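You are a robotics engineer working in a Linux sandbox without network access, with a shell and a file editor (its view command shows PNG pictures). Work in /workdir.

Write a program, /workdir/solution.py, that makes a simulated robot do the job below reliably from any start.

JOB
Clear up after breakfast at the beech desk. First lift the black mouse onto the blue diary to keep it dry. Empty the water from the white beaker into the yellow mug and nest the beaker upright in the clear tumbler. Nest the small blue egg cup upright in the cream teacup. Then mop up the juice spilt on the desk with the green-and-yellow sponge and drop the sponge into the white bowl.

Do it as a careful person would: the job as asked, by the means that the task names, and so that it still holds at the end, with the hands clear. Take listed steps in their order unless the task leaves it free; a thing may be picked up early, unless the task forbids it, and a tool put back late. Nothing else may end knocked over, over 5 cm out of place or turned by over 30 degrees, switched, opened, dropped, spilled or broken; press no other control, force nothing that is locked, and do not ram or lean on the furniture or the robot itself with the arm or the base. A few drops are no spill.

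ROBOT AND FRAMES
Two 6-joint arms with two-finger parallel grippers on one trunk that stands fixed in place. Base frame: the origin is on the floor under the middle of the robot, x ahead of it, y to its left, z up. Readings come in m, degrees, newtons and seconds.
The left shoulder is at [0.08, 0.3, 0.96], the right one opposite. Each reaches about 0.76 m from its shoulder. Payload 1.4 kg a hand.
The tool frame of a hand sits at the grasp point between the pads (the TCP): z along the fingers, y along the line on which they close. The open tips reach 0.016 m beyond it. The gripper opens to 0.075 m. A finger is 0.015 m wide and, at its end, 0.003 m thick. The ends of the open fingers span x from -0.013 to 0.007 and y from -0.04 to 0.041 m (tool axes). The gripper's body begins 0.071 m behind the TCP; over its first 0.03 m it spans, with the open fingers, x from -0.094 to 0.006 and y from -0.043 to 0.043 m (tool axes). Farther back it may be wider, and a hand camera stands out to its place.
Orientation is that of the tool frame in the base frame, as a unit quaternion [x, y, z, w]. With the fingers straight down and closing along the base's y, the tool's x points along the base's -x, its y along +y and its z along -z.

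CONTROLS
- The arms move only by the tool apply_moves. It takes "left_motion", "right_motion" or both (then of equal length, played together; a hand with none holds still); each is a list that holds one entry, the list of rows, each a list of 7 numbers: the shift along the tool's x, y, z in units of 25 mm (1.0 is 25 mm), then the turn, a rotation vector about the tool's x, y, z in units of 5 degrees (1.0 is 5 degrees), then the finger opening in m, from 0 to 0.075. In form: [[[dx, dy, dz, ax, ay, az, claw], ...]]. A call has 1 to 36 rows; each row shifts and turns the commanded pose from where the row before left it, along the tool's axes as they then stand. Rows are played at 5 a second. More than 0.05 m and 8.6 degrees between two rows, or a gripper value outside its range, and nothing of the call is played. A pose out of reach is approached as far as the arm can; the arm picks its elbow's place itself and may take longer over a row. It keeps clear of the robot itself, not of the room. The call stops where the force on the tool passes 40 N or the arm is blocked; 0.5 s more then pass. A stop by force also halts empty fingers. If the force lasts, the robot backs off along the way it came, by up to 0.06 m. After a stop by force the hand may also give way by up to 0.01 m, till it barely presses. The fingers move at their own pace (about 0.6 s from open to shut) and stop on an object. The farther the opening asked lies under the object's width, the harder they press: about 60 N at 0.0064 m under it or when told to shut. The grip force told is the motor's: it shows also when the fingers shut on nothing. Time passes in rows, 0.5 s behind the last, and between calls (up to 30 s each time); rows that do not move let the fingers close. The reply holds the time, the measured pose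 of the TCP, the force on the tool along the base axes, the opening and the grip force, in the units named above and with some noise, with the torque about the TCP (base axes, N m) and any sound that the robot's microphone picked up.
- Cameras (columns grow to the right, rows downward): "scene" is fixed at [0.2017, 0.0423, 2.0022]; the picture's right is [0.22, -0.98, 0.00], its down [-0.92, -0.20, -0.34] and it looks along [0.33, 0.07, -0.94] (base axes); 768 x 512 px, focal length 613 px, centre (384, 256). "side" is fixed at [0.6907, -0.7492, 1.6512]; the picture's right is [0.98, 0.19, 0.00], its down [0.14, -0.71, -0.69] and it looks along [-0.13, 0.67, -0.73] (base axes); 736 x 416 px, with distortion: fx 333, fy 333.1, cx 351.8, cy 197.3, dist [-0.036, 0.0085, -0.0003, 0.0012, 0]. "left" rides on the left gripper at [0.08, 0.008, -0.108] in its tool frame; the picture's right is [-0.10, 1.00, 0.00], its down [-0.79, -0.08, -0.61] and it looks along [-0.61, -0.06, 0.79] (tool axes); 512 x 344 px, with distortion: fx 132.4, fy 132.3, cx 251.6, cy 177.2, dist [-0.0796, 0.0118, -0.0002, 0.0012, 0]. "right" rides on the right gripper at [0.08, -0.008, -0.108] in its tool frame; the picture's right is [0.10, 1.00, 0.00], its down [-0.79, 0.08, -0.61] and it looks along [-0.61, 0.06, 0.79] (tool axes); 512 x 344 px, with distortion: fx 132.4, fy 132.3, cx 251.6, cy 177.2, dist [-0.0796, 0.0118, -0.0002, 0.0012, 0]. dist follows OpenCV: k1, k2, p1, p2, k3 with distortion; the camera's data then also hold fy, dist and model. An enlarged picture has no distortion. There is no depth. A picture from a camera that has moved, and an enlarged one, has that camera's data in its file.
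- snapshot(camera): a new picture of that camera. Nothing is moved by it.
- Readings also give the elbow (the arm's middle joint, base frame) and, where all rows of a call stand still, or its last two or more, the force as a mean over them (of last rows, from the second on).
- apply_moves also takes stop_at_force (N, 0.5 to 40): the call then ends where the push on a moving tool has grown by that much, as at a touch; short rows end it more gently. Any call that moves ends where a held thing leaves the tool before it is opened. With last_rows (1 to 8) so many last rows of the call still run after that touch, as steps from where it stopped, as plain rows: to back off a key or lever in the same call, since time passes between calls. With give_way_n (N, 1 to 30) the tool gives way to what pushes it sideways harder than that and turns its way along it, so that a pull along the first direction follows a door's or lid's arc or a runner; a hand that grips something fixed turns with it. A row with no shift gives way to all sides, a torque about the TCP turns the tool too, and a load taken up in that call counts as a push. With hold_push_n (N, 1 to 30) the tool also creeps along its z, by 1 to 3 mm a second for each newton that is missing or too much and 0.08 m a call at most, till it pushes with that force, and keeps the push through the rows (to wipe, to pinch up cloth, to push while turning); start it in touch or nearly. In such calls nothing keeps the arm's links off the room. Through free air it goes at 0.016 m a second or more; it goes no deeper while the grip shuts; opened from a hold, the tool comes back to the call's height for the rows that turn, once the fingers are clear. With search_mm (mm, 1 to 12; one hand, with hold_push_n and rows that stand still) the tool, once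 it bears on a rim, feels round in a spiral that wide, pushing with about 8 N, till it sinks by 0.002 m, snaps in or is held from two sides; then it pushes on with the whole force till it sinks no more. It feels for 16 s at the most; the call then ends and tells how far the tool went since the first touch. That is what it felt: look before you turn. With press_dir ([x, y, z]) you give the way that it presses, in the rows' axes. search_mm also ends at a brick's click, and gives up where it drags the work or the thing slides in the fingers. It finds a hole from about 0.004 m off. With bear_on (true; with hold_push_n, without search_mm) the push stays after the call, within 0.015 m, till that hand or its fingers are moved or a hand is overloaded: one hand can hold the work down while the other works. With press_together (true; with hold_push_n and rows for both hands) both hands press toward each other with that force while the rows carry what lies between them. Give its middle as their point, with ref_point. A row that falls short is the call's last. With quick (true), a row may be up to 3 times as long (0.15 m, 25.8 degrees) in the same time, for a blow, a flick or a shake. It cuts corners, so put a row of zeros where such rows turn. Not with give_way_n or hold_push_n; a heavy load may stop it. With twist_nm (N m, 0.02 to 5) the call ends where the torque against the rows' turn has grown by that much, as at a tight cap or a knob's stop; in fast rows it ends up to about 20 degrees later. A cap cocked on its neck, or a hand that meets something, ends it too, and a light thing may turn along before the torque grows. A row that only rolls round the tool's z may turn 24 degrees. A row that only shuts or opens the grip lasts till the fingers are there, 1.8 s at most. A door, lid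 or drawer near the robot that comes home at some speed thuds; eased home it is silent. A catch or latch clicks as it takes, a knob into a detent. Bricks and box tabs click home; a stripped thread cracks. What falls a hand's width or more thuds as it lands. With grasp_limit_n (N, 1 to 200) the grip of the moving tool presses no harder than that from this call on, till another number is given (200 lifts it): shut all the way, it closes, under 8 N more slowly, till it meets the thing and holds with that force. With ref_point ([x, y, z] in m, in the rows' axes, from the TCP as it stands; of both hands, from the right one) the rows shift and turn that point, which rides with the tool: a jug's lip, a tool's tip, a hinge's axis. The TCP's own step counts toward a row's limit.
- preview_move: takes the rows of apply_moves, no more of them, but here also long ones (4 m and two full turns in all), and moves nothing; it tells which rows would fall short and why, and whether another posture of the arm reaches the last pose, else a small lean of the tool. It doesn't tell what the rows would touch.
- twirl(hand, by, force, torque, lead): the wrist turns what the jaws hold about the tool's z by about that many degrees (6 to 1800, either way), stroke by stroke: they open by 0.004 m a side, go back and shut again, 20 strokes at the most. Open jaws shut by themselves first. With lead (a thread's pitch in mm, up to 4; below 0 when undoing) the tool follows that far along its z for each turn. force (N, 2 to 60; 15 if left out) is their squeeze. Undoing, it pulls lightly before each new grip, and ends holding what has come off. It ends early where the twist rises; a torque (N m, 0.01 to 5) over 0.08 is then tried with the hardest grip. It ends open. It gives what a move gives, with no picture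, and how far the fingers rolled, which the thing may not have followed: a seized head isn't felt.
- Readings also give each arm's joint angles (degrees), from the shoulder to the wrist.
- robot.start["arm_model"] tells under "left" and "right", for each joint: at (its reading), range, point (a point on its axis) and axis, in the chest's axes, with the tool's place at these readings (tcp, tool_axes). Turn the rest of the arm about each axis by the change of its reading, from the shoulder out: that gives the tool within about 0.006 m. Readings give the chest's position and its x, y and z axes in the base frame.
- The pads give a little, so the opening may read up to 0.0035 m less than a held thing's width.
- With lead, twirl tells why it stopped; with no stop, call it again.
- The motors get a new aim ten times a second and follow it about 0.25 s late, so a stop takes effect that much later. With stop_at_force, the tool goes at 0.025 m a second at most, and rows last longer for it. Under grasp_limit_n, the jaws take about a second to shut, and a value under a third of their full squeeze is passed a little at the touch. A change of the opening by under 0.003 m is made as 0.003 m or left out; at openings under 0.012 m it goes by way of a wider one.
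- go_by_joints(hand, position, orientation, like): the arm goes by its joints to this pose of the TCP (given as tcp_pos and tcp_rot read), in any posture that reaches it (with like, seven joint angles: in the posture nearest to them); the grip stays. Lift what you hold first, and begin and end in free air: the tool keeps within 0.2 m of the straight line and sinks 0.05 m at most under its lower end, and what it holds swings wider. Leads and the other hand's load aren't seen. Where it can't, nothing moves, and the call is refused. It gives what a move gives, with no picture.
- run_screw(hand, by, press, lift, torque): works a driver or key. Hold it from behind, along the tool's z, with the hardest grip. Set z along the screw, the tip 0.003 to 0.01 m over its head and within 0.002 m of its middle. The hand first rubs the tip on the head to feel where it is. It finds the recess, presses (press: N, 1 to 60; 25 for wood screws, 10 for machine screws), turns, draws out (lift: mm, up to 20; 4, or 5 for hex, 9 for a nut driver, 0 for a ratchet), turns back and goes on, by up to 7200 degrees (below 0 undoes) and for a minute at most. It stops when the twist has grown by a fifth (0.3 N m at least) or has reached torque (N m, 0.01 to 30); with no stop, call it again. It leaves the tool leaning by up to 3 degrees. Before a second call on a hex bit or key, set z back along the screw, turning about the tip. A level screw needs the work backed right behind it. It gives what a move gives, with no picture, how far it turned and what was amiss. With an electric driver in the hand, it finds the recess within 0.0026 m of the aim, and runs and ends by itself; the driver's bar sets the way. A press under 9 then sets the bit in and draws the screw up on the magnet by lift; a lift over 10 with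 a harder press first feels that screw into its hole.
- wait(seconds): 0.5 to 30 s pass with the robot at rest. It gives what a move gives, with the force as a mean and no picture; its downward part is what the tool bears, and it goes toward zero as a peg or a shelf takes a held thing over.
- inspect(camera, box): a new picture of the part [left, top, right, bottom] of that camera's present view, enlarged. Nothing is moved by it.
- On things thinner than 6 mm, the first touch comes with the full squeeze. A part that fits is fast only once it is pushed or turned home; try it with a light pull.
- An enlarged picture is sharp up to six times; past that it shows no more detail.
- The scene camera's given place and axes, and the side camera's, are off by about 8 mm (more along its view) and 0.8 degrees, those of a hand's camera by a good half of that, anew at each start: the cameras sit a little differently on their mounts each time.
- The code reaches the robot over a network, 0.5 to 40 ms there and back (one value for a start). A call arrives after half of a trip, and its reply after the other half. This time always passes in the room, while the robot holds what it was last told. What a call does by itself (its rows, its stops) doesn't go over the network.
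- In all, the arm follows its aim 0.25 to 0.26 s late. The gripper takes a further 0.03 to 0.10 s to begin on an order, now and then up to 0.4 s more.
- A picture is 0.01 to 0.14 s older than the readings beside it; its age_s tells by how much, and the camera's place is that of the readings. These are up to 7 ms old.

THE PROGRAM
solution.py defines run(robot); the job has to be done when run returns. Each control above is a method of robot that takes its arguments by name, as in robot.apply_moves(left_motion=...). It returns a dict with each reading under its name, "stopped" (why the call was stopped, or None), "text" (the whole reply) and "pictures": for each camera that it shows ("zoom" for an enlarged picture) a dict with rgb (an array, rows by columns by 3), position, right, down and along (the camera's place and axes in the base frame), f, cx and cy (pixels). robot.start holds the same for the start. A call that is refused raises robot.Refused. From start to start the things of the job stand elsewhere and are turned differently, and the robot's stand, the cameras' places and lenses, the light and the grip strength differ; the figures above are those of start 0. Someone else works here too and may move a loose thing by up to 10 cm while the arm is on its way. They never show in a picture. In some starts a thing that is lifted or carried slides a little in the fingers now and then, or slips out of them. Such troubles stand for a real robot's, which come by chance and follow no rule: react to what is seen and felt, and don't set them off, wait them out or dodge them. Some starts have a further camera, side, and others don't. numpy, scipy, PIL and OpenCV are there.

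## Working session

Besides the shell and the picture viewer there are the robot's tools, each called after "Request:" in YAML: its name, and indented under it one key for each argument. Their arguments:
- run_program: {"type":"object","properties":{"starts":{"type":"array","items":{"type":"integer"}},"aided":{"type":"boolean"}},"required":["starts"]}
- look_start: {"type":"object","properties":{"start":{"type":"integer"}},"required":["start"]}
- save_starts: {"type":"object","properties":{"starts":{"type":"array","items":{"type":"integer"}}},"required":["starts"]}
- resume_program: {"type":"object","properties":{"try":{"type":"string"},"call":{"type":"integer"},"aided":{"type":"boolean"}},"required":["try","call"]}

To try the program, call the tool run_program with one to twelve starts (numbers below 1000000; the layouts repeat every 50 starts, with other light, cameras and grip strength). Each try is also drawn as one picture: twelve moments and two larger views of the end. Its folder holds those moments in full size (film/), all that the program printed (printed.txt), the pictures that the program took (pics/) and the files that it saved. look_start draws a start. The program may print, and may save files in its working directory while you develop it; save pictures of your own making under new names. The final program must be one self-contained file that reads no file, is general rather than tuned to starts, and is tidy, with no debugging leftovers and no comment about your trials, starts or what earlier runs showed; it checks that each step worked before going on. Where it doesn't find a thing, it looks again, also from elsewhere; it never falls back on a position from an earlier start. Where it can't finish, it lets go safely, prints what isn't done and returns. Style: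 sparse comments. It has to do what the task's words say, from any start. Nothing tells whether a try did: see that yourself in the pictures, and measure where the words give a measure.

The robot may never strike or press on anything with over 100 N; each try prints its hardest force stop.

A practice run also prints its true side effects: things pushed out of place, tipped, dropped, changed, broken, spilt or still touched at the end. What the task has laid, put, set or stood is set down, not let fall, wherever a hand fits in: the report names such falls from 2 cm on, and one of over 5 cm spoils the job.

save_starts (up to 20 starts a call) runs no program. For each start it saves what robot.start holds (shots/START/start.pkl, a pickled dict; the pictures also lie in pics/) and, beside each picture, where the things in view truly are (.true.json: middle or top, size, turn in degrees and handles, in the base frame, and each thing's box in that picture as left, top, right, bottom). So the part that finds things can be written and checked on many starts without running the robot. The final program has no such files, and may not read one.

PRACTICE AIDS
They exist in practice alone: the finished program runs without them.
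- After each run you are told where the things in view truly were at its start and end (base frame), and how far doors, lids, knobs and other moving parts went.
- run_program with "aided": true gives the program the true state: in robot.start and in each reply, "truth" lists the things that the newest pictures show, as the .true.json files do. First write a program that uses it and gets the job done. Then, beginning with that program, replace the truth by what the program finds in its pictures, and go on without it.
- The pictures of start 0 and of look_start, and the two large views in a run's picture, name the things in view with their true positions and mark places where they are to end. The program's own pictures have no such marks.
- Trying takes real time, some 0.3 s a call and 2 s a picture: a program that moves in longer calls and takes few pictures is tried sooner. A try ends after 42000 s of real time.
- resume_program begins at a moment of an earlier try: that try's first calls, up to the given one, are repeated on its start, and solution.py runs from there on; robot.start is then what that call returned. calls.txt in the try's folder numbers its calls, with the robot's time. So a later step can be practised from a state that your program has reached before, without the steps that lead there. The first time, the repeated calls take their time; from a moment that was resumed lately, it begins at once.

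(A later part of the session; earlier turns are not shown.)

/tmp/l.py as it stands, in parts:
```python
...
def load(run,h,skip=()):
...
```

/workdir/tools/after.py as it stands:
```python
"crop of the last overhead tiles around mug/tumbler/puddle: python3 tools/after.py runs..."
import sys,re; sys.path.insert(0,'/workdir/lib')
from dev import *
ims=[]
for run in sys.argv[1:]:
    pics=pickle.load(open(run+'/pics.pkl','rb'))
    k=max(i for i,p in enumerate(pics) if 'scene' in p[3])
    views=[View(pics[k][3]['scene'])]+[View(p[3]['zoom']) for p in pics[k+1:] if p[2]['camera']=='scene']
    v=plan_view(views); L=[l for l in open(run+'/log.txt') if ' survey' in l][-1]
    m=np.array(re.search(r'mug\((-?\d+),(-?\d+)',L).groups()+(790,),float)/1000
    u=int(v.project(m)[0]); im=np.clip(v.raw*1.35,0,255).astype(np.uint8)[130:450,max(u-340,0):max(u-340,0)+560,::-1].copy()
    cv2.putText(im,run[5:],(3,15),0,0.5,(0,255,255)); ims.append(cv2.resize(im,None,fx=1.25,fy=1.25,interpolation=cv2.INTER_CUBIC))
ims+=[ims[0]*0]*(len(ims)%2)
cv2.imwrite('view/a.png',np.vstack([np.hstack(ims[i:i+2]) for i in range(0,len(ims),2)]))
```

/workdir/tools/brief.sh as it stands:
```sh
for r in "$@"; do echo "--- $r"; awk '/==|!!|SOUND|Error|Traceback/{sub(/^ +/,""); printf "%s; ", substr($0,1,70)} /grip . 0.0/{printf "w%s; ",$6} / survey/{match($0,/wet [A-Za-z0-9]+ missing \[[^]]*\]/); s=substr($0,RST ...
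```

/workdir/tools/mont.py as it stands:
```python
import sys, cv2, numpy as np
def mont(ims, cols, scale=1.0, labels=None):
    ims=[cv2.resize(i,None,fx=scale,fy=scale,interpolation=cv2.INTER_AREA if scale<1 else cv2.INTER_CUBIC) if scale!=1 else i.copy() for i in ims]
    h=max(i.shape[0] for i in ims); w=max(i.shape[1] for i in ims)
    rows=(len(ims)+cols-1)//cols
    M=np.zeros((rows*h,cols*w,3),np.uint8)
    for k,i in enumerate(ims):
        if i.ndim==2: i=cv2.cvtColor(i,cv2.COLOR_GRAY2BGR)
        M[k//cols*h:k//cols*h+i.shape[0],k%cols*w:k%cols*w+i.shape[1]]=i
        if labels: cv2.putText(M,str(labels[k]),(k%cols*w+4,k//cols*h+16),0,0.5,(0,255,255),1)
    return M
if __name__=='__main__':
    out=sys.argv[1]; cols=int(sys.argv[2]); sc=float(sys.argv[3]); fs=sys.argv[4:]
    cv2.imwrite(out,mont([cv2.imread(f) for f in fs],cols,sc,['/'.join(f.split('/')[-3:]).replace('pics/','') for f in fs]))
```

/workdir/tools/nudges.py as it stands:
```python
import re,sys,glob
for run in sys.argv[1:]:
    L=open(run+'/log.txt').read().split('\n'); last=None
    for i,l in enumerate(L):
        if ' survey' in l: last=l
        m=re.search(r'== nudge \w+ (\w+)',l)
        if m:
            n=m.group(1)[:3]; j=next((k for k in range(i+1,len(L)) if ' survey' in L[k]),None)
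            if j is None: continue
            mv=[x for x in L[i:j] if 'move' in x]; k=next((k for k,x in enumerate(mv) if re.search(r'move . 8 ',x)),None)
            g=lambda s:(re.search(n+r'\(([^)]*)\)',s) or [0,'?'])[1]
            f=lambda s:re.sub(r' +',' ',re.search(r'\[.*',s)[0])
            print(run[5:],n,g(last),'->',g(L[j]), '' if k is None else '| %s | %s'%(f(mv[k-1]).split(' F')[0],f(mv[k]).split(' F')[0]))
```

```bash
cd /workdir && export OMP_NUM_THREADS=1 && cp -r src /workdir/src_017 && sh tools/brief.sh runs/017_start*; python3 tools/nudges.py runs/017_start* | cut -d'|' -f1; grep -h "pour plan" runs/017_start*/log.txt | cut -c1-200; python3 tools/after.py runs/017_start*
```

```text
--- runs/017_start1
[s001 wet 850]
25.3 nudge right mouse; [s007 wet 850]
46.0 grasp right mouse; w64.9; 63.3 put right diary; [s016 wet 850]
80.5 grasp left beaker; w63.1; 96.5 pour left ; 121.7 put left tumbler; [s030 wet 850]
139.2 grasp right egg cup; w48.3; 155.6 put right teacup; [s040 wet 850]
175.1 nudge left sponge; [s044 wet 850]
205.1 grasp left sponge; w40.1; 223.7 mop left ; 223.7 wipe left ; 238.5 wipe left ; 250.8 wipe left ; [s053 wet 0 missing ['sponge']]
262.0 set_aside left ; 262.0 put left spot; [s057 wet 0]
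284.0 grasp left sponge; w33.0; 307.4 mop left ; 307.4 put left bowl; [s067 wet 0]
--- runs/017_start10
[s001 wet 903]
24.1 nudge right mouse; [s007 wet 903]
44.3 grasp right mouse; w64.2; 60.8 put right diary; [s016 wet 903]
77.5 grasp left beaker; w62.9; 94.7 set_aside left ; 94.7 put left spot; 97.5 !! Trouble the left hand was stopped: stopped in row 7 (left hand; [s022 wet 903]
104.7 grasp left beaker; w63.2; 120.3 pour left ; 145.7 put left tumbler; 150.5 !! Trouble the tumbler is not where it was; [s033 wet 903 missing ['beaker']]
154.2 put left tumbler; [s037 wet 903]
173.1 grasp right egg cup; 179.8 !! Trouble the egg cup is not where it was; [s040 wet 903]
182.9 grasp right egg cup; w47.8; 199.8 put right teacup; [s051 wet 903]
221.0 nudge left sponge; [s055 wet 903]
245.1 grasp left sponge; w37.0; 263.3 mop left ; 263.3 wipe left ; 283.2 wipe left ; [s064 wet 0 missing ['sponge']]
299.2 put left bowl; [s068 wet 0]
--- runs/017_start17
[s001 wet 850]
26.1 grasp right mouse; w64.6; 40.4 put right diary; [s012 wet 850]
56.9 grasp left beaker; w63.4; 74.8 pour left ; 103.6 put left tumbler; [s028 wet 850]
123.2 grasp right egg cup; 130.8 !! Trouble the egg cup is not where it was; [s031 wet 850]
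133.7 grasp right egg cup; w47.5; 153.0 put right teacup; [s043 wet 850]
174.5 nudge left sponge; [s047 wet 850]
204.8 grasp left sponge; w34.9; 224.3 mop left ; 224.3 wipe left ; 243.6 wipe left ; [s056 wet 0 missing ['sponge']]
258.5 put left bowl; [s060 wet 0]
--- runs/017_start2
[s001 wet 851]
24.2 grasp right egg cup; w47.2; 41.0 set_aside right ; 41.0 put right spot; [s013 wet 851]
60.1 nudge right mouse; [s017 wet 851]
85.7 grasp right mouse; w64.4; 102.2 put right diary; [s026 wet 851]
119.5 grasp left beaker; w62.4; 136.2 pour left ; 162.6 put left tumbler; [s039 wet 851]
178.6 grasp right egg cup; w47.2; 196.3 put right teacup; [s049 wet 851]
216.3 nudge left sponge; [s053 wet 851]
241.2 grasp left sponge; w33.2; 260.6 mop left ; 260.6 wipe left ; 281.8 wipe left ; [s062 wet 0 missing ['sponge']]
296.8 put left bowl; [s066 wet 0]
--- runs/017_start23
[s001 wet 844]
25.7 grasp right egg cup; w47.0; 40.9 set_aside right ; 40.9 put right spot; [s012 wet 844]
62.0 nudge right mouse; [s016 wet 844]
85.6 grasp right mouse; w65.0; 106.0 put right diary; [s028 wet 844]
121.8 grasp left beaker; w62.7; 139.1 pour left ; 142.3 !! Trouble the left hand was stopped: stopped in row 4 (left han; [s034 wet 844]
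147.5 grasp left beaker; w61.8; 164.9 pour left ; 191.8 put left tumbler; [s049 wet 844]
208.5 grasp right egg cup; w47.0; 226.4 put right teacup; [s059 wet 844]
245.5 nudge left sponge; [s063 wet 844]
276.9 nudge left sponge; [s067 wet 844]
318.7 grasp left sponge; w35.2; 336.6 mop left ; 336.6 wipe left ; 353.2 wipe left ; [s076 wet 0 missing ['sponge']]
369.1 put left bowl; [s080 wet 0]
--- runs/017_start39
[s001 wet None]
24.9 nudge right mouse; [s007 wet None]
45.2 grasp right mouse; w63.8; 65.9 put right diary; [s019 wet None]
82.7 grasp right beaker; w63.1; 99.7 pour right ; 125.3 put right tumbler; [s034 wet None]
143.1 grasp right egg cup; w47.5; 160.6 put right teacup; [s044 wet 960]
179.2 nudge left sponge; [s048 wet 960]
213.4 grasp left sponge; w32.8; 233.1 mop left ; 233.1 wipe left ; 252.1 wipe left ; [s057 wet 0 missing ['sponge']]
267.6 put left bowl; [s061 wet 0]
--- runs/017_start4
[s001 wet 832]
26.1 grasp right mouse; w64.0; 39.8 put right diary; [s012 wet 832]
56.1 grasp right beaker; w62.1; 76.2 pour right ; 101.3 put right tumbler; [s027 wet 832]
118.4 grasp right egg cup; w47.7; 134.8 put right teacup; [s037 wet 832]
154.8 nudge left sponge; [s041 wet 832]
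185.0 grasp left sponge; w32.9; 204.5 mop left ; 204.5 wipe left ; 220.0 wipe left ; 232.5 wipe left ; [s051 wet 0 missing ['sponge']]
246.8 put left bowl; [s055 wet 0]
--- runs/017_start7
[s001 wet 835]
24.7 grasp right mouse; w65.0; 37.9 put right diary; [s012 wet 835]
55.5 grasp left beaker; w62.7; 73.1 pour left ; 99.5 put left tumbler; [s025 wet 835]
115.9 grasp right egg cup; w47.3; 133.7 put right teacup; [s035 wet 835]
151.5 nudge left sponge; [s039 wet 835]
179.7 grasp left sponge; w38.1; 199.4 mop left ; 199.4 wipe left ; 219.4 wipe left ; [s049 wet 0 missing ['sponge']]
235.0 put left bowl; [s053 wet 0]
017_start1 mou 683,-257,101 -> 692,-241,148 
017_start1 spo 718,325,89 -> 681,378,151 
017_start10 mou 694,-358,119 -> 692,-369,155 
017_start10 spo 750,295,43 -> 658,295,44 
017_start17 spo 714,320,51 -> 680,342,16 
017_start2 mou 725,-176,96 -> 713,-152,24 
017_start2 spo 771,323,73 -> 680,348,43 
017_start23 mou 720,-174,94 -> 708,-151,20 
017_start23 spo 779,362,94 -> 684,411,141 
017_start23 spo 684,411,141 -> 618,426,158 
017_start39 mou 681,-268,91 -> 671,-248,16 
017_start39 spo 720,245,87 -> 633,252,147 
017_start4 spo 752,231,169 -> 693,264,168 
017_start7 spo 655,255,91 -> 645,309,135 
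  96.5 pour plan (np.float64(60.0), np.float64(60.0), array([0., 0., 0., 0., 0., 0., 0., 0.]))
 120.3 pour plan (np.float64(240.0), np.float64(-75.0), array([0., 0., 0., 0., 0., 0., 0., 0.]))
  74.8 pour plan (np.float64(60.0), np.float64(67.5), array([0., 0., 0., 0., 0., 0., 0., 0.]))
 136.2 pour plan (np.float64(50.0), np.float64(45.0), array([0., 0., 0., 0., 0., 0., 0., 0.]))
 139.1 pour plan (np.float64(60.0), np.float64(60.0), array([0., 0., 0., 0., 0., 0., 0., 0.]))
 164.9 pour plan (np.float64(60.0), np.float64(60.0), array([0., 0., 0., 0., 0., 0., 0., 0.]))
  99.7 pour plan (np.float64(100.0), np.float64(67.5), array([0., 0., 0., 0., 0., 0., 0., 0.]))
  76.2 pour plan (np.float64(300.0), np.float64(-45.0), array([0., 0., 0., 0., 0., 0., 0., 0.]))
  73.1 pour plan (np.float64(250.0), np.float64(-45.0), array([0., 0., 0., 0., 0., 0., 0., 0.]))
```

View /workdir/view/a.png

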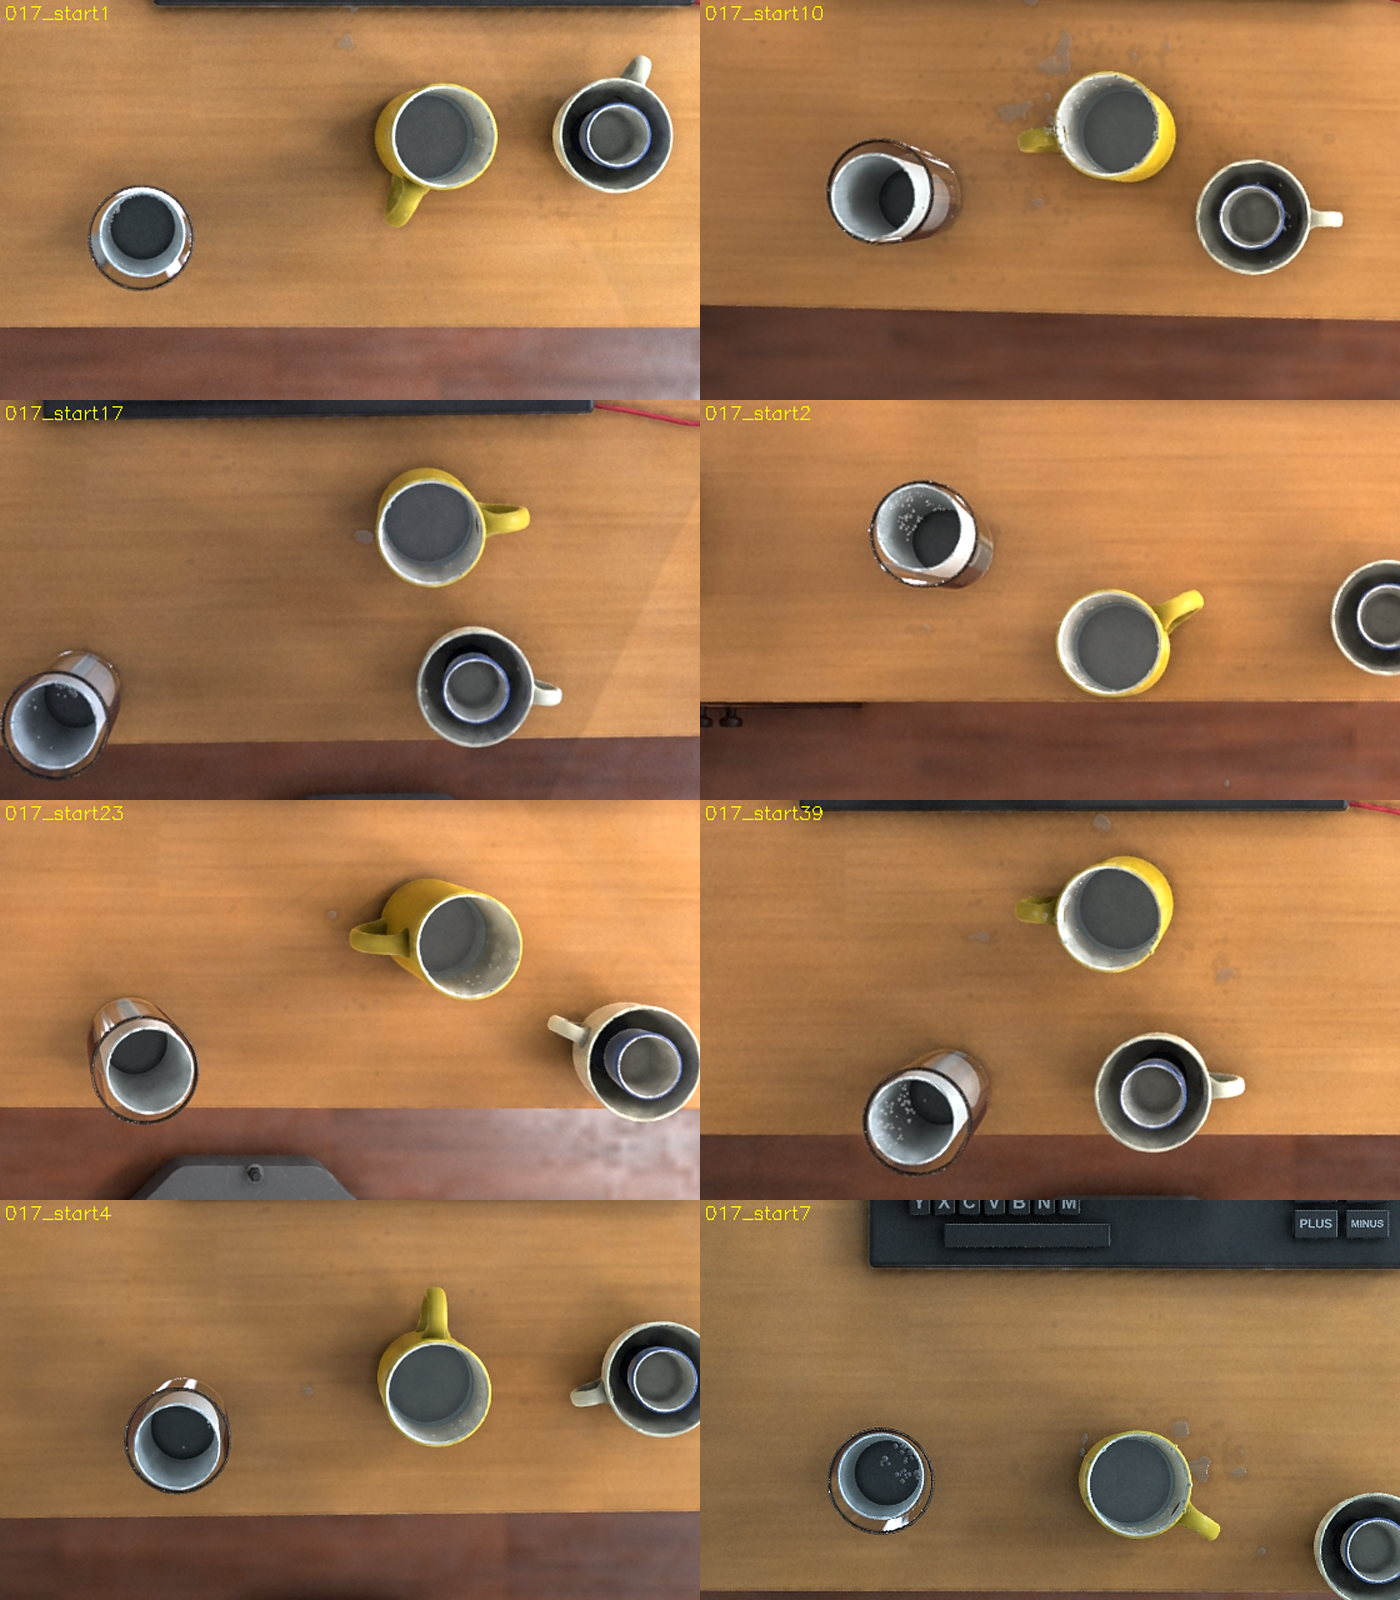

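```bash
cd /workdir && for s in 10 23; do grep -n "was stopped" -B14 -A10 runs/017_start$s/log.txt | cut -c1-230; echo; done; python3 - <<'EOF'
import pickle
for s in (10,23):
    mv,st=pickle.load(open(f'/workdir/runs/017_start{s}/moves.pkl','rb'))
    for n,k,r in mv:
        if r.get('stopped'): print(s,r['text'][:900])
EOF
```

```text
52-  77.5 == grasp left beaker
53-  84.6   move l 2 [673.   56.4 950. ] [-35.8  65.    0. ] err [-0.8  2.1  0.4] 0.6 F [-6.9  2.7  0.1]
54-  84.6 look017 l d[ 6.7  6.6 -1.7] r[ 1.3 -0.4  0.2] f[-0.9  0.4] bea:0.66/75 mug:0.54/60 tea:0.55/39 tum:0.75/67
55-  87.0   move l 1 [709.3  42.  926.7] [-35.8  65.    0. ] err [2.  1.2 1.2] 0.5 F [-9.8  3.4 -0.3]
56-  87.0 look018 l d[ 0.5 -0.8  0.8] r[0.1 0.1 0.1] f[-1. -1.] bea:0.75/83 mug:0.53/77 tea:0.84/17 tum:0.55/37
57-  88.6   move l 1 [708.3  41.  903.7] [-35.8  65.    0. ] err [-0.9  0.2  0.3] 0.3 F [-3.5  1.6  2.4]
58-  88.6 look019 l d[ 0.4 -0.9 -0.4] r[-0.1 -0.1  0.2] f[-1.5 -0.8] bea:0.62/90 mug:0.39/69 tea:0.82/25
59-  90.3   move l 1 [706.8  40.1 871.7] [-35.8  65.    0. ] err [ 0.3 -0.1  1.8] 0.1 F [ 4.6 -1.9  1.4]
60-  90.3 look020 l d[-0.8  0.5 -0.6] r[-0.2  0.   0.3] f[ 1.8 -0.8] bea:0.67/67 mug:0.33/66 tea:0.68/31
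61-  93.0   grip l 0.0 -> 62.9 F 26.7
62-  94.7   move l 1 [707.   42.3 903.1] [-35.4  65.2  -0.1] err [ -5.3   4.2 -24.3] 3.2 F [ 0.6 -0.9 -4.2]
63-  94.7 look021 l d[-1.4 -1.2 -1.3] r[ 0.2 -0.2 -0.3] held[-8.4 -0.3 83.9][-0.   1.5 -0. ] w62.9 bea:0.59/66 bea:0.60/67 mug:0.32/57 tea:0.57/31
64-  94.7 == set_aside left 
65-  94.7 == put left spot
66:  97.5 !! Trouble the left hand was stopped: stopped in row 7 (left hand): the held thing left the tool; the commanded pose is now the measured one
67-  97.5   move l 2 [570.9 -27.4 990. ] [-30.   66.6  -0.1] err [134.5  71.6 -25.1] 5.8 F [-5.4  0.8 -1.1]
68- 100.1   grip l 75.0 -> 74.9 F 0.1
69- 104.7   move l 3 [300. 300. 960.] [-0. 15.  0.] err [-1.1 -0.4  1.6] 0.6 F [-0.4 -1.7 -1. ]
70- 104.7 survey022 ['mouse'] wet 903 missing [] dia(575,-498,2) bow(591,438) tea(595,-210) mug(663,-104) tum(613,66) bea(708,47) egg(558,-362) mou(587,-498,0) spo(750,295,43)
71- 104.7 easiest beaker 32.6 grip left
72- 104.7 == grasp left beaker
73- 111.1   move l 2 [664.4  64.6 950. ] [-28.4  70.   -0. ] err [-0.4 -1.1 -1.4] 0.7 F [-9.6  2.4  0.3]
74- 111.1 look023 l d[ 4.3  0.2 -0.6] r[ 0.3  0.5 -0.3] f[-2.3 -0.4] bea:0.80/74 mug:0.53/63 tea:0.33/31 tum:0.84/77
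75- 112.7   move l 1 [699.4  49.6 925.7] [-28.4  70.    0. ] err [0.4 0.8 1.5] 0.1 F [-4.7  2.4 -0.2]
76- 112.7 look024 l d[-0.4  0.1 -0.9] r[-0.  -0.3 -0.2] f[-2.7  0.4] bea:0.79/85 mug:0.30/82

87- 121.8 == grasp left beaker
88- 130.1   move l 2 [608.9 160.4 970. ] [14.1 75.   0. ] err [-3.8 -0.6 -5.4] 1.0 F [-5.7  3.8 -0.1]
89- 130.1 look029 l d[ 0.9 -0.9 -2.3] r[0.6 0.3 0.2] f[1.3 0.8] bea:0.94/65 mug:0.93/39 spo:0.64/40 bow:0.80/44
90- 131.6   move l 1 [610.3 161.1 924.6] [14.1 75.  -0. ] err [0.3 0.8 0.7] 0.4 F [-1.  -0.5  2. ]
91- 131.6 look030 l d[-1.  -1.9 -0.4] r[ 0.3 -0.  -0.1] f[-0.9  0.6] bea:1.00/85 mug:0.94/65 spo:0.52/37 bow:0.45/43
92- 133.2   move l 1 [609.4 161.8 901.6] [14.1 75.  -0. ] err [0.2 0.1 0.5] 0.2 F [ 1.2 -1.9  1.3]
93- 133.2 look031 l d[-0.9  1.3  0.4] r[ 0.4  0.5 -0.3] f[-2.9  1.5] bea:0.96/101 mug:0.95/68 spo:0.55/35 bow:0.24/43
94- 134.9   move l 1 [606.5 163.3 869.6] [14.1 75.   0. ] err [-0.5 -1.3 -0.4] 0.3 F [1.  1.3 1.8]
95- 134.9 look032 l d[-1.1  0.7  0.4] r[ 0.3  0.5 -0. ] f[-1.3 -1.6] bea:0.94/68 mug:0.89/66 spo:0.63/32 bow:0.33/46
96- 137.4   grip l 0.0 -> 62.7 F 27.8
97- 139.1   move l 1 [605.9 163.7 900.6] [13.9 74.8  0.3] err [ -3.    1.6 -12.4] 2.3 F [ 0.9 -0.9 -3.9]
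98- 139.1 look033 l d[-0.5 -0.1 -1.7] r[-0.3 -0.4 -0.1] held[-6.7 -0.8 80.7][-0.1 -0.   0.6] w62.7 bea:0.83/65 bea:0.83/66 mug:0.91/68 spo:0.58/33 bow:0.21/46
99- 139.1 pour plan (np.float64(60.0), np.float64(60.0), array([0., 0., 0., 0., 0., 0., 0., 0.]))
100- 139.1 == pour left 
101: 142.3 !! Trouble the left hand was stopped: stopped in row 4 (left hand): the held thing left the tool; the commanded pose is now the measured one
102- 142.3   move l 2 [621.5 -45.3 990. ] [ 0.  74.8 -0.3] err [-15.3 207.8 -49.7] 13.5 F [ 2.4 -1.9  0.7]
103- 144.6   grip l 75.0 -> 74.9 F 0.1
104- 147.5   move l 3 [300. 300. 960.] [-0. 15.  0.] err [-0.2  0.3  2.4] 0.7 F [ 2.5 -1.7  1.8]
105- 147.5 survey034 ['mouse'] wet 844 missing [] dia(586,-370,4) bow(693,572) tea(575,-118) mug(670,28) tum(578,265) bea(601,172) egg(587,-508) mou(589,-358,0) spo(779,362,94)
106- 147.5 easiest beaker 7.3 grip left
107- 147.5 == grasp left beaker
108- 155.9   move l 2 [594.2 169.8 970. ] [14.7 75.  -0. ] err [-1.4 -0.5 -5.9] 0.9 F [-4.   2.6  0.8]
109- 155.9 look035 l d[ 3.  -0.2  1.6] r[-0.8 -0.6  0.5] f[1.  0.4] bea:0.92/62 mug:0.98/33 spo:0.61/35 bow:0.80/48
110- 157.4   move l 1 [595.2 170.2 924.6] [14.7 75.  -0. ] err [-1.2  0.1 -2.3] 0.3 F [-4.4  1.9  2.3]
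111- 157.4 look036 l d[0.3 1.6 0.4] r[ 0.2  0.3 -0.6] f[-1.3  2.2] bea:1.00/86 mug:0.86/63 spo:0.67/35 bow:0.54/47

10 time: 97.5
left_tcp_pos: [0.6958, 0.0493, 0.983]
left_tcp_rot: [0.23, 0.801, -0.168, 0.527]
left_contact_force: [-5.4, 0.8, -1.1]
left_wrist_torque: [-0.01, -0.02, 0.03]
left_width: 0.033
left_gripper_force: 0.1
left_joint angles: [18.4, 53.2, 0.0, 50.7, 9.8, 75.9, -4.4]
left_elbow: [0.2791, 0.2271, 1.1178]
right_tcp_pos: [0.3028, -0.2958, 0.9629]
right_tcp_rot: [-0.016, 0.993, 0.003, 0.116]
right_contact_force: [-0.4, 0.4, 0.1]
right_wrist_torque: [0.04, 0.02, -0.02]
right_width: 0.075
right_gripper_force: 0.0
right_joint angles: [0.9, -9.0, 0.0, 115.9, 59.8, 89.5, -0.9]
right_elbow: [0.0388, -0.2999, 1.221]
left joints allow a turn about the tool's z of: [110.0, -120.0]
chest position: [-0.0001, 0.0, 0.96]
chest axes: [[1.0, 0.0, 0.0], [0.0, 1.0, 0.0], [0.0, 0.0, 1.0]]
stopped in row 7 (left hand): the held thing left the tool; the commanded pose is now the measured one
23 time: 142.3
left_tcp_pos: [0.6012, 0.1463, 0.9385]
left_tcp_rot: [-0.104, 0.794, 0.073, 0.595]
left_contact_force: [2.4, -1.9, 0.7]
left_wrist_torque: [0.0, 0.06, -0.01]
left_width: 0.0106
left_gripper_force: 0.0
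left_joint angles: [25.5, 31.3, 0.0, 103.8, -24.1, 128.0, 13.7]
left_elbow: [0.2019, 0.232, 1.1859]
right_tcp_pos: [0.2944, -0.3238, 0.9651]
right_tcp_rot: [0.014, 0.988, 0.004, 0.151]
right_contact_force: [0.2, -0.8, -0.4]
right_wrist_torque: [-0.01, 0.02, -0.02]
right_width: 0.0749
right_gripper_force: 0.1
right_joint angles: [-6.5, -14.5, 0.0, 120.0, 57.2, 87.9, -4.6]
right_elbow: [0.0139, -0.2948, 1.216]
left joints allow a turn about the tool's z of: [130.0, -100.0]
chest position: [-0.0002, -0.0, 0.9599]
chest axes: [[1.0, 0.0, 0.0], [0.0, 1.0, 0.0], [0.0, 0.0, 1.0]]
stopped in row 4 (left hand): the held thing left the tool; the commanded pose is now the measured one
```

```bash
cd /workdir && grep -H '!!' runs/01[1-5]_start*/log.txt | cut -c6-150 | awk -F: '{k=$1" "$2; sub(/ +[0-9.]+ !!/,"",k); if(!(k in s)){s[k]=1; print}}' | head -40; python3 tools/mont.py view/a.png 3 0.9 runs/017_start10/look020.jpg runs/017_start10/look021.jpg runs/017_start23/look032.jpg runs/017_start23/look033.jpg runs/017_start23/look039.jpg runs/017_start23/look041.jpg; grep -h "held" runs/017_start*/log.txt | grep bea: | grep -o "held.*w[0-9.]*" | awk 'NR%3==1' | head -30
```

```text
011_start12/log.txt: 126.4 !! Trouble the egg cup is not where it was
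011_start12/log.txt: 176.0 !! Trouble the sponge is not where it was
012_start12/log.txt:  20.2 !! Trouble the left hand was stopped: stopped in row 1 (left hand): the force on the tool passed its limit at 40 N (th
015_start1/log.txt: 331.1 !! Trouble the left hand does not get to its place
015_start10/log.txt: 128.0 !! Trouble the mouse stays awkward to take
015_start10/log.txt: 230.7 !! Trouble the tumbler is not where it was
015_start10/log.txt: 257.6 !! Trouble the egg cup is not where it was
015_start2/log.txt:  28.6 !! Trouble the egg cup is not where it was
015_start2/log.txt: 185.7 !! Trouble the mouse stays awkward to take
015_start2/log.txt:1135.5 !! Trouble the mug is not where it was
015_start2/log.txt:1225.8 !! Trouble the sponge is not where it was
015_start23/log.txt: 118.2 !! Trouble no hand gets at the mouse
015_start23/log.txt: 255.7 !! Trouble the sponge is not where it was
015_start23/log.txt: 315.5 !! Trouble the sponge is not to be seen
015_start4/log.txt: 125.5 !! Trouble the right hand was stopped: stopped in row 6 (right hand): the held thing left the tool; the commanded pose 
015_start4/log.txt: 295.6 !! Trouble the left hand does not get to its place
held[-8.1 -0.2 80.9][ 0.   0.3 -0.2] w63.1
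held[-8.3 -0.1 80.9][ 0.  -0.1 -0. ] w63.1
held[-7.8 -0.5 80.8][-0.   0.2 -0. ] w62.6 bea:0.93/64 spo:0.59/46 mug:0.82/40 bow
held[ 1.4  0.3 52.3][-0.1  0.1  0.3] w48.3 egg:0.97/33 tea:0.98/41 mug:1.00/39 bea:0.66/41 spo:0.83/19 bow
held[ 0.7  0.8 52.1][0. 0. 0.] w48.3
held[-3.  -0.4 29.7][-0.  0.  0.] w34.7
held[ 0.4 -0.9 34.9][1.1 0.4 3.1] w30.3
held[-7.9  0.  84.1][-0.1 -2.4  0.3] w63.2
held[-9.2 -0.4 85. ][ 0.   0.6 -0.1] w62.6
held[-8.9 -0.2 83.8][ 0.  -0.  -0.2] w61.7
held[ 0.8  0.4 53.2][-0.   0.1  0. ] w47.8
held[-0.3 -0.1 34.3][0.1 4.4 1.8] w33.6 spo:0.51/55 spo:0.61/56 bow
held[-0.3  0.8 22.9][-0.1 -0.8 -0.1] w64.6
held[-8.  -0.6 80.6][ 0.   0.4 -0.2] w63.4
held[-8.2 -0.3 80.6][0.  0.1 0.1] w63.4
held[-8.2 -0.1 80.4][ 0.   0.1 -0. ] w62.8
held[ 0.1  0.6 52.8][ 0.  -0.2 -0. ] w47.5 egg:0.97/38 tea:1.00/40 bea:0.95/40 spo:0.81/17 bow
held[ 0.3  0.8 52.3][0. 0. 0.] w47.5 tea:0.94/33 bea:0.92/44 bow
held[-0.2 -1.  35. ][ 0.  -0.4  0.2] w29.5
held[-5.6  0.3 86.5][-0.1 -0.   0.1] w62.4 bea:0.99/58 mug:0.76/39 tea:0.56/41 spo:0.43/25 bow
held[-5.8  1.2 87.2][ 0.1  0.  -0.3] w61.6
held[ 1.6  0.5 51.5][-0.  -0.8  0. ] w47.2 egg:0.94/35 tea:1.00/34 mug:0.95/41 bea:0.94/16 bow
held[-6.7 -0.8 80.7][-0.1 -0.   0.6] w62.7 bea:0.83/65 bea:0.83/66 mug:0.91/68 spo:0.58/33 bow
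held[-10.3  -0.3  80. ][-0.   0.4  0.1] w61.8
held[-10.7  -0.1  80.1][0.  0.1 0.1] w61.8
held[-12.2  -0.4  79.4][-0.  -0.2  0. ] w61.4 bea:0.94/62 mug:0.88/50 spo:0.63/41 bow
held[ 2.   0.7 51.7][ 0.1 -0.4 -0.1] w46.7 egg:1.00/36 tea:1.00/42 bea:0.87/39 spo:0.85/17 bow
held[-2.8  0.8 33.3][0.1 0.1 0.1] w32.3 spo:0.78/54 spo:0.79/55 bea:0.74/75 bow
held[ 2.2  0.  27.6][0.  0.7 0. ] w63.8
held[-6.8 -0.3 87.3][-0.   0.2  0. ] w63.1 bea:1.00/63 tea:1.00/24 mug:0.97/48 spo:0.87/22 bow
```

View /workdir/view/a.png

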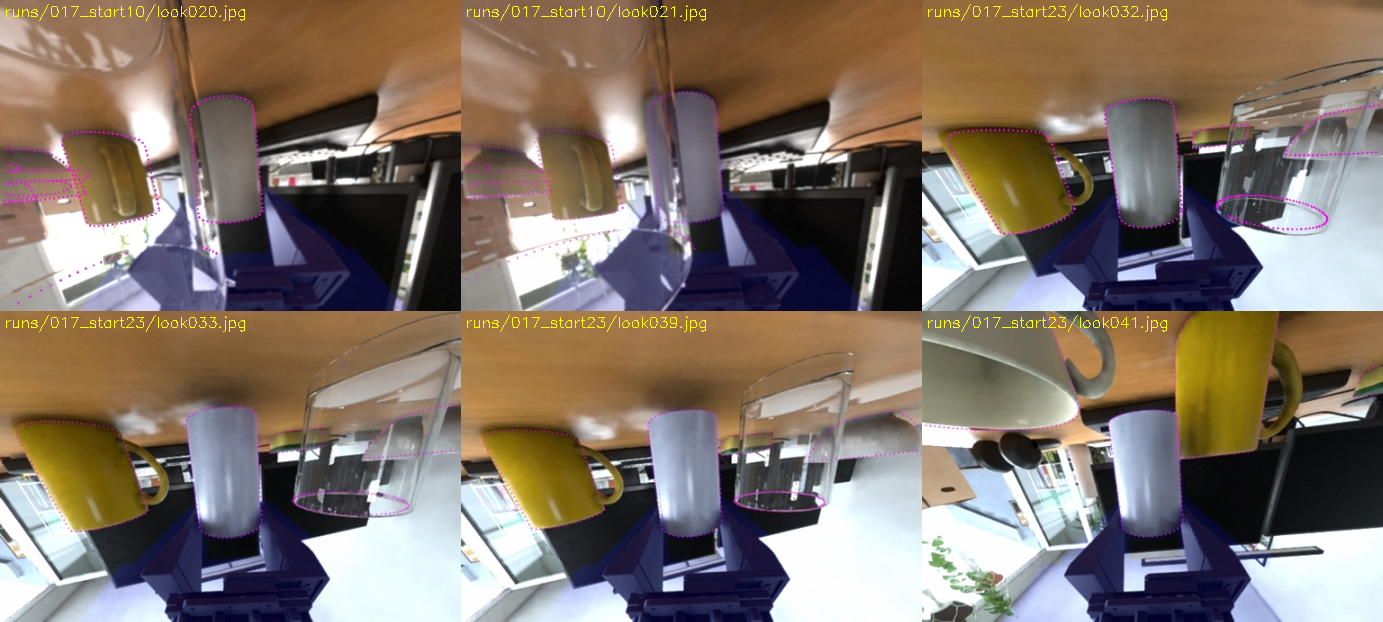

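```bash
cd /workdir && python3 - <<'EOF'
import pickle
p=pickle.load(open('runs/017_start7/pics.pkl','rb'))
t=[x for x in p if x[4]]
for x in (t[0],t[-6]):
    tr=x[4]; print(type(tr))
    for th in (tr if isinstance(tr,list) else tr.get('things',tr)):
        if any(k in th['name'] for k in ('mug','water','juice','spill','sponge')): print(th)
    print([th['name'] for th in tr][:30])
EOF
grep -n "== pour" -A16 runs/017_start7/log.txt | cut -c1-220; ls runs/017_start7 | grep -v look | head -30; cat runs/017_start7/printed.txt
```

```text
<class 'list'>
{'name': 'tape water cup', 'centre': [0.652, 0.035, 0.835], 'size': [0.064, 0.062, 0.09], 'yaw': 92.0, 'tilt': 0, 'foot_top_z': [0.79, 0.88]}
{'name': 'mug', 'centre': [0.541, 0.036, 0.837], 'size': [0.116, 0.078, 0.095], 'yaw': -122.0, 'tilt': 0, 'foot_top_z': [0.79, 0.885], 'handles': [[0.513, -0.01, 0.845]]}
{'name': 'sponge', 'centre': [0.658, 0.264, 0.806], 'corners': [[0.688, 0.22, 0.793], [0.687, 0.309, 0.793], [0.628, 0.308, 0.793], [0.628, 0.219, 0.807]], 'top_z': 0.822}
['computer mouse', 'diary', 'tape water cup', 'mug', 'tumbler', 'egg cup', 'teacup', 'sponge', 'cereal bowl']
<class 'list'>
{'name': 'tape water cup', 'centre': [0.556, 0.242, 0.847], 'size': [0.064, 0.062, 0.09], 'yaw': 121.0, 'tilt': 0, 'foot_top_z': [0.802, 0.892]}
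{'name': 'mug', 'centre': [0.541, 0.036, 0.837], 'size': [0.116, 0.078, 0.095], 'yaw': -122.0, 'tilt': 0, 'foot_top_z': [0.79, 0.885], 'handles': [[0.513, -0.01, 0.845]]}
{'name': 'sponge', 'centre': [0.593, 0.583, 0.831], 'corners': [[0.646, 0.577, 0.821], [0.62, 0.631, 0.824], [0.539, 0.589, 0.841], [0.565, 0.536, 0.838]], 'top_z': 0.851}
['computer mouse', 'diary', 'tape water cup', 'mug', 'tumbler', 'egg cup', 'teacup', 'sponge', 'cereal bowl']
49:  73.1 == pour left 
50-  79.5   move l 2 [ 534.2  139.  1030. ] [-65.   54.9   0.1] err [5.3 1.1 1.7] 0.8 F [-1.8 -0.6 -1.6]
51-  79.5 look017 l d[1.2 0.3 0.6] r[0.  0.3 0. ] f[0.5 1.1] held[-7.3 -0.3 83.8][ 0.  -0.4 -0.1] w62.7 bea:0.99/55 mug:0.78/34 tea:0.80/18
52-  82.2   move l 1 [572.3 127.5 921.8] [-65.   54.5   0.2] err [-0.3 -0.3  7.2] 0.4 F [2.3 1.4 0.6]
53-  82.2 look018 l d[-0.8  2.5 -1.1] r[-0.1 -0.8  0.5] f[0.6 1.4] held[-7.2 -0.5 83.8][-0.1  0.5  0.1] w62.2 bea:0.87/56 spo:0.81/19 mug:0.84/23 tum:0.69/36
54-  83.6   move l 1 [572.8 128.8 921.8] [-65.   55.    0.1] err [-1.   2.2  1.7] 0.3 F [-2.7  0.2 -2.2]
55-  83.6 look019 l d[-0.1 -0.5  1.6] r[ 0.3  0.1 -0.1] f[ 0.1 -0.6] held[-7.4 -0.1 83.6][ 0.1  0.1 -0.1] w62.2 bea:0.85/55 spo:0.73/19 mug:0.57/22 tum:0.77/37
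56-  85.7   move l 1 [566.5 110.1 938.5] [-66.   44.3  10.8] err [0.4 0.8 2. ] 0.3 F [ 8.1 -0.9 -1.3]
57-  85.7 look020 l d[-0.1  0.8 -1.1] r[0.2 0.4 0. ] f[-0.  -1.3] held[-7.5 -0.3 83.5][-0.1 -0.   0.1] w62.2 bea:0.97/55 mug:1.00/19 tum:1.00/27
58-  93.4   move l 6 [545.1  50.8 941.6] [-125.6  -57.2   42.8] err [ 5.4 -2.5  9.3] 2.2 F [-0.6  0.6  0.3]
59-  95.4 look021 l d[ 1.1 -2.   4.5] r[-0.3 -0.1 -0.2] held[-7.5 -0.7 84. ][-0.   0.4  0. ] w61.9 bea:0.96/55 mug:0.83/19 spo:0.75/37 tum:0.81/90
60-  99.5   move l 7 [572.6 127.2 922. ] [-65.   55.4   0.1] err [-1.   0.9 -0.3] 0.4 F [-1.7  0.2  0.8]
61-  99.5 == put left tumbler
62- 104.0   move l 3 [540.5 233.  986. ] [-6.  55.4  0.1] err [-0.4 -1.2  0.8] 0.1 F [-0.9  0.6  0.3]
63- 104.0 look022 l d[-0.2  0.9 -1. ] r[-0.3  0.1 -0.1] f[-0.3  0.6] held[-7.2 -0.4 83.9][ 0.   0.1 -0. ] w61.6 bea:1.00/55 mug:0.85/66 spo:0.77/33 egg:0.91/16 tum:0.83/60
64- 105.4   move l 1 [540.6 233.9 977.9] [-6.  55.5  0.1] err [-0.9 -0.6  1.2] 0.2 F [0.2 0.7 2.4]
65- 105.4 look023 l d[-0.2  0.2 -0.2] r[-0. -0. -0.] f[0.  0.5] held[-7.2 -0.1 83.6][ 0.  -0.3 -0. ] w61.6 bea:0.98/55 mug:0.90/66 spo:0.76/31 bow:1.00/16 egg:0.99/16 tum:0.86/58
calls.txt
film
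film.png
film_n1_scene.jpg
film_n1_side.jpg
log.txt
moves.pkl
pics
pics.pkl
printed.txt
solution.py
survey001.jpg
survey012.jpg
survey025.jpg
survey035.jpg
survey039.jpg
survey049.jpg
survey053.jpg
All done.
sim 255 real 2328
```

```bash
cd /workdir && ls runs/014_start9 runs/015_start10 | grep -v look | tr '\n' ' '; python3 tools/mont.py view/a.png 4 0.5 runs/014_start{9,59,109,159}/film_60_side.jpg runs/014_start{9,59,109,159}/film_60_scene.jpg runs/014_start{9,59,109,159}/film_106_side.jpg runs/014_start{9,59,109,159}/film_106_scene.jpg
```

```text
runs/014_start9: calls.txt film.png film_106_scene.jpg film_106_side.jpg film_60_scene.jpg film_60_side.jpg log.txt moves.pkl pics.pkl printed.txt solution.py survey001.jpg survey013.jpg  runs/015_start10: calls.txt film.png log.txt moves.pkl printed.txt solution.py survey001.jpg survey007.jpg survey011.jpg survey015.jpg survey019.jpg survey027.jpg survey028.jpg survey032.jpg survey041.jpg survey059.jpg survey063.jpg survey066.jpg survey076.jpg survey080.jpg survey089.jpg survey093.jpg 
```

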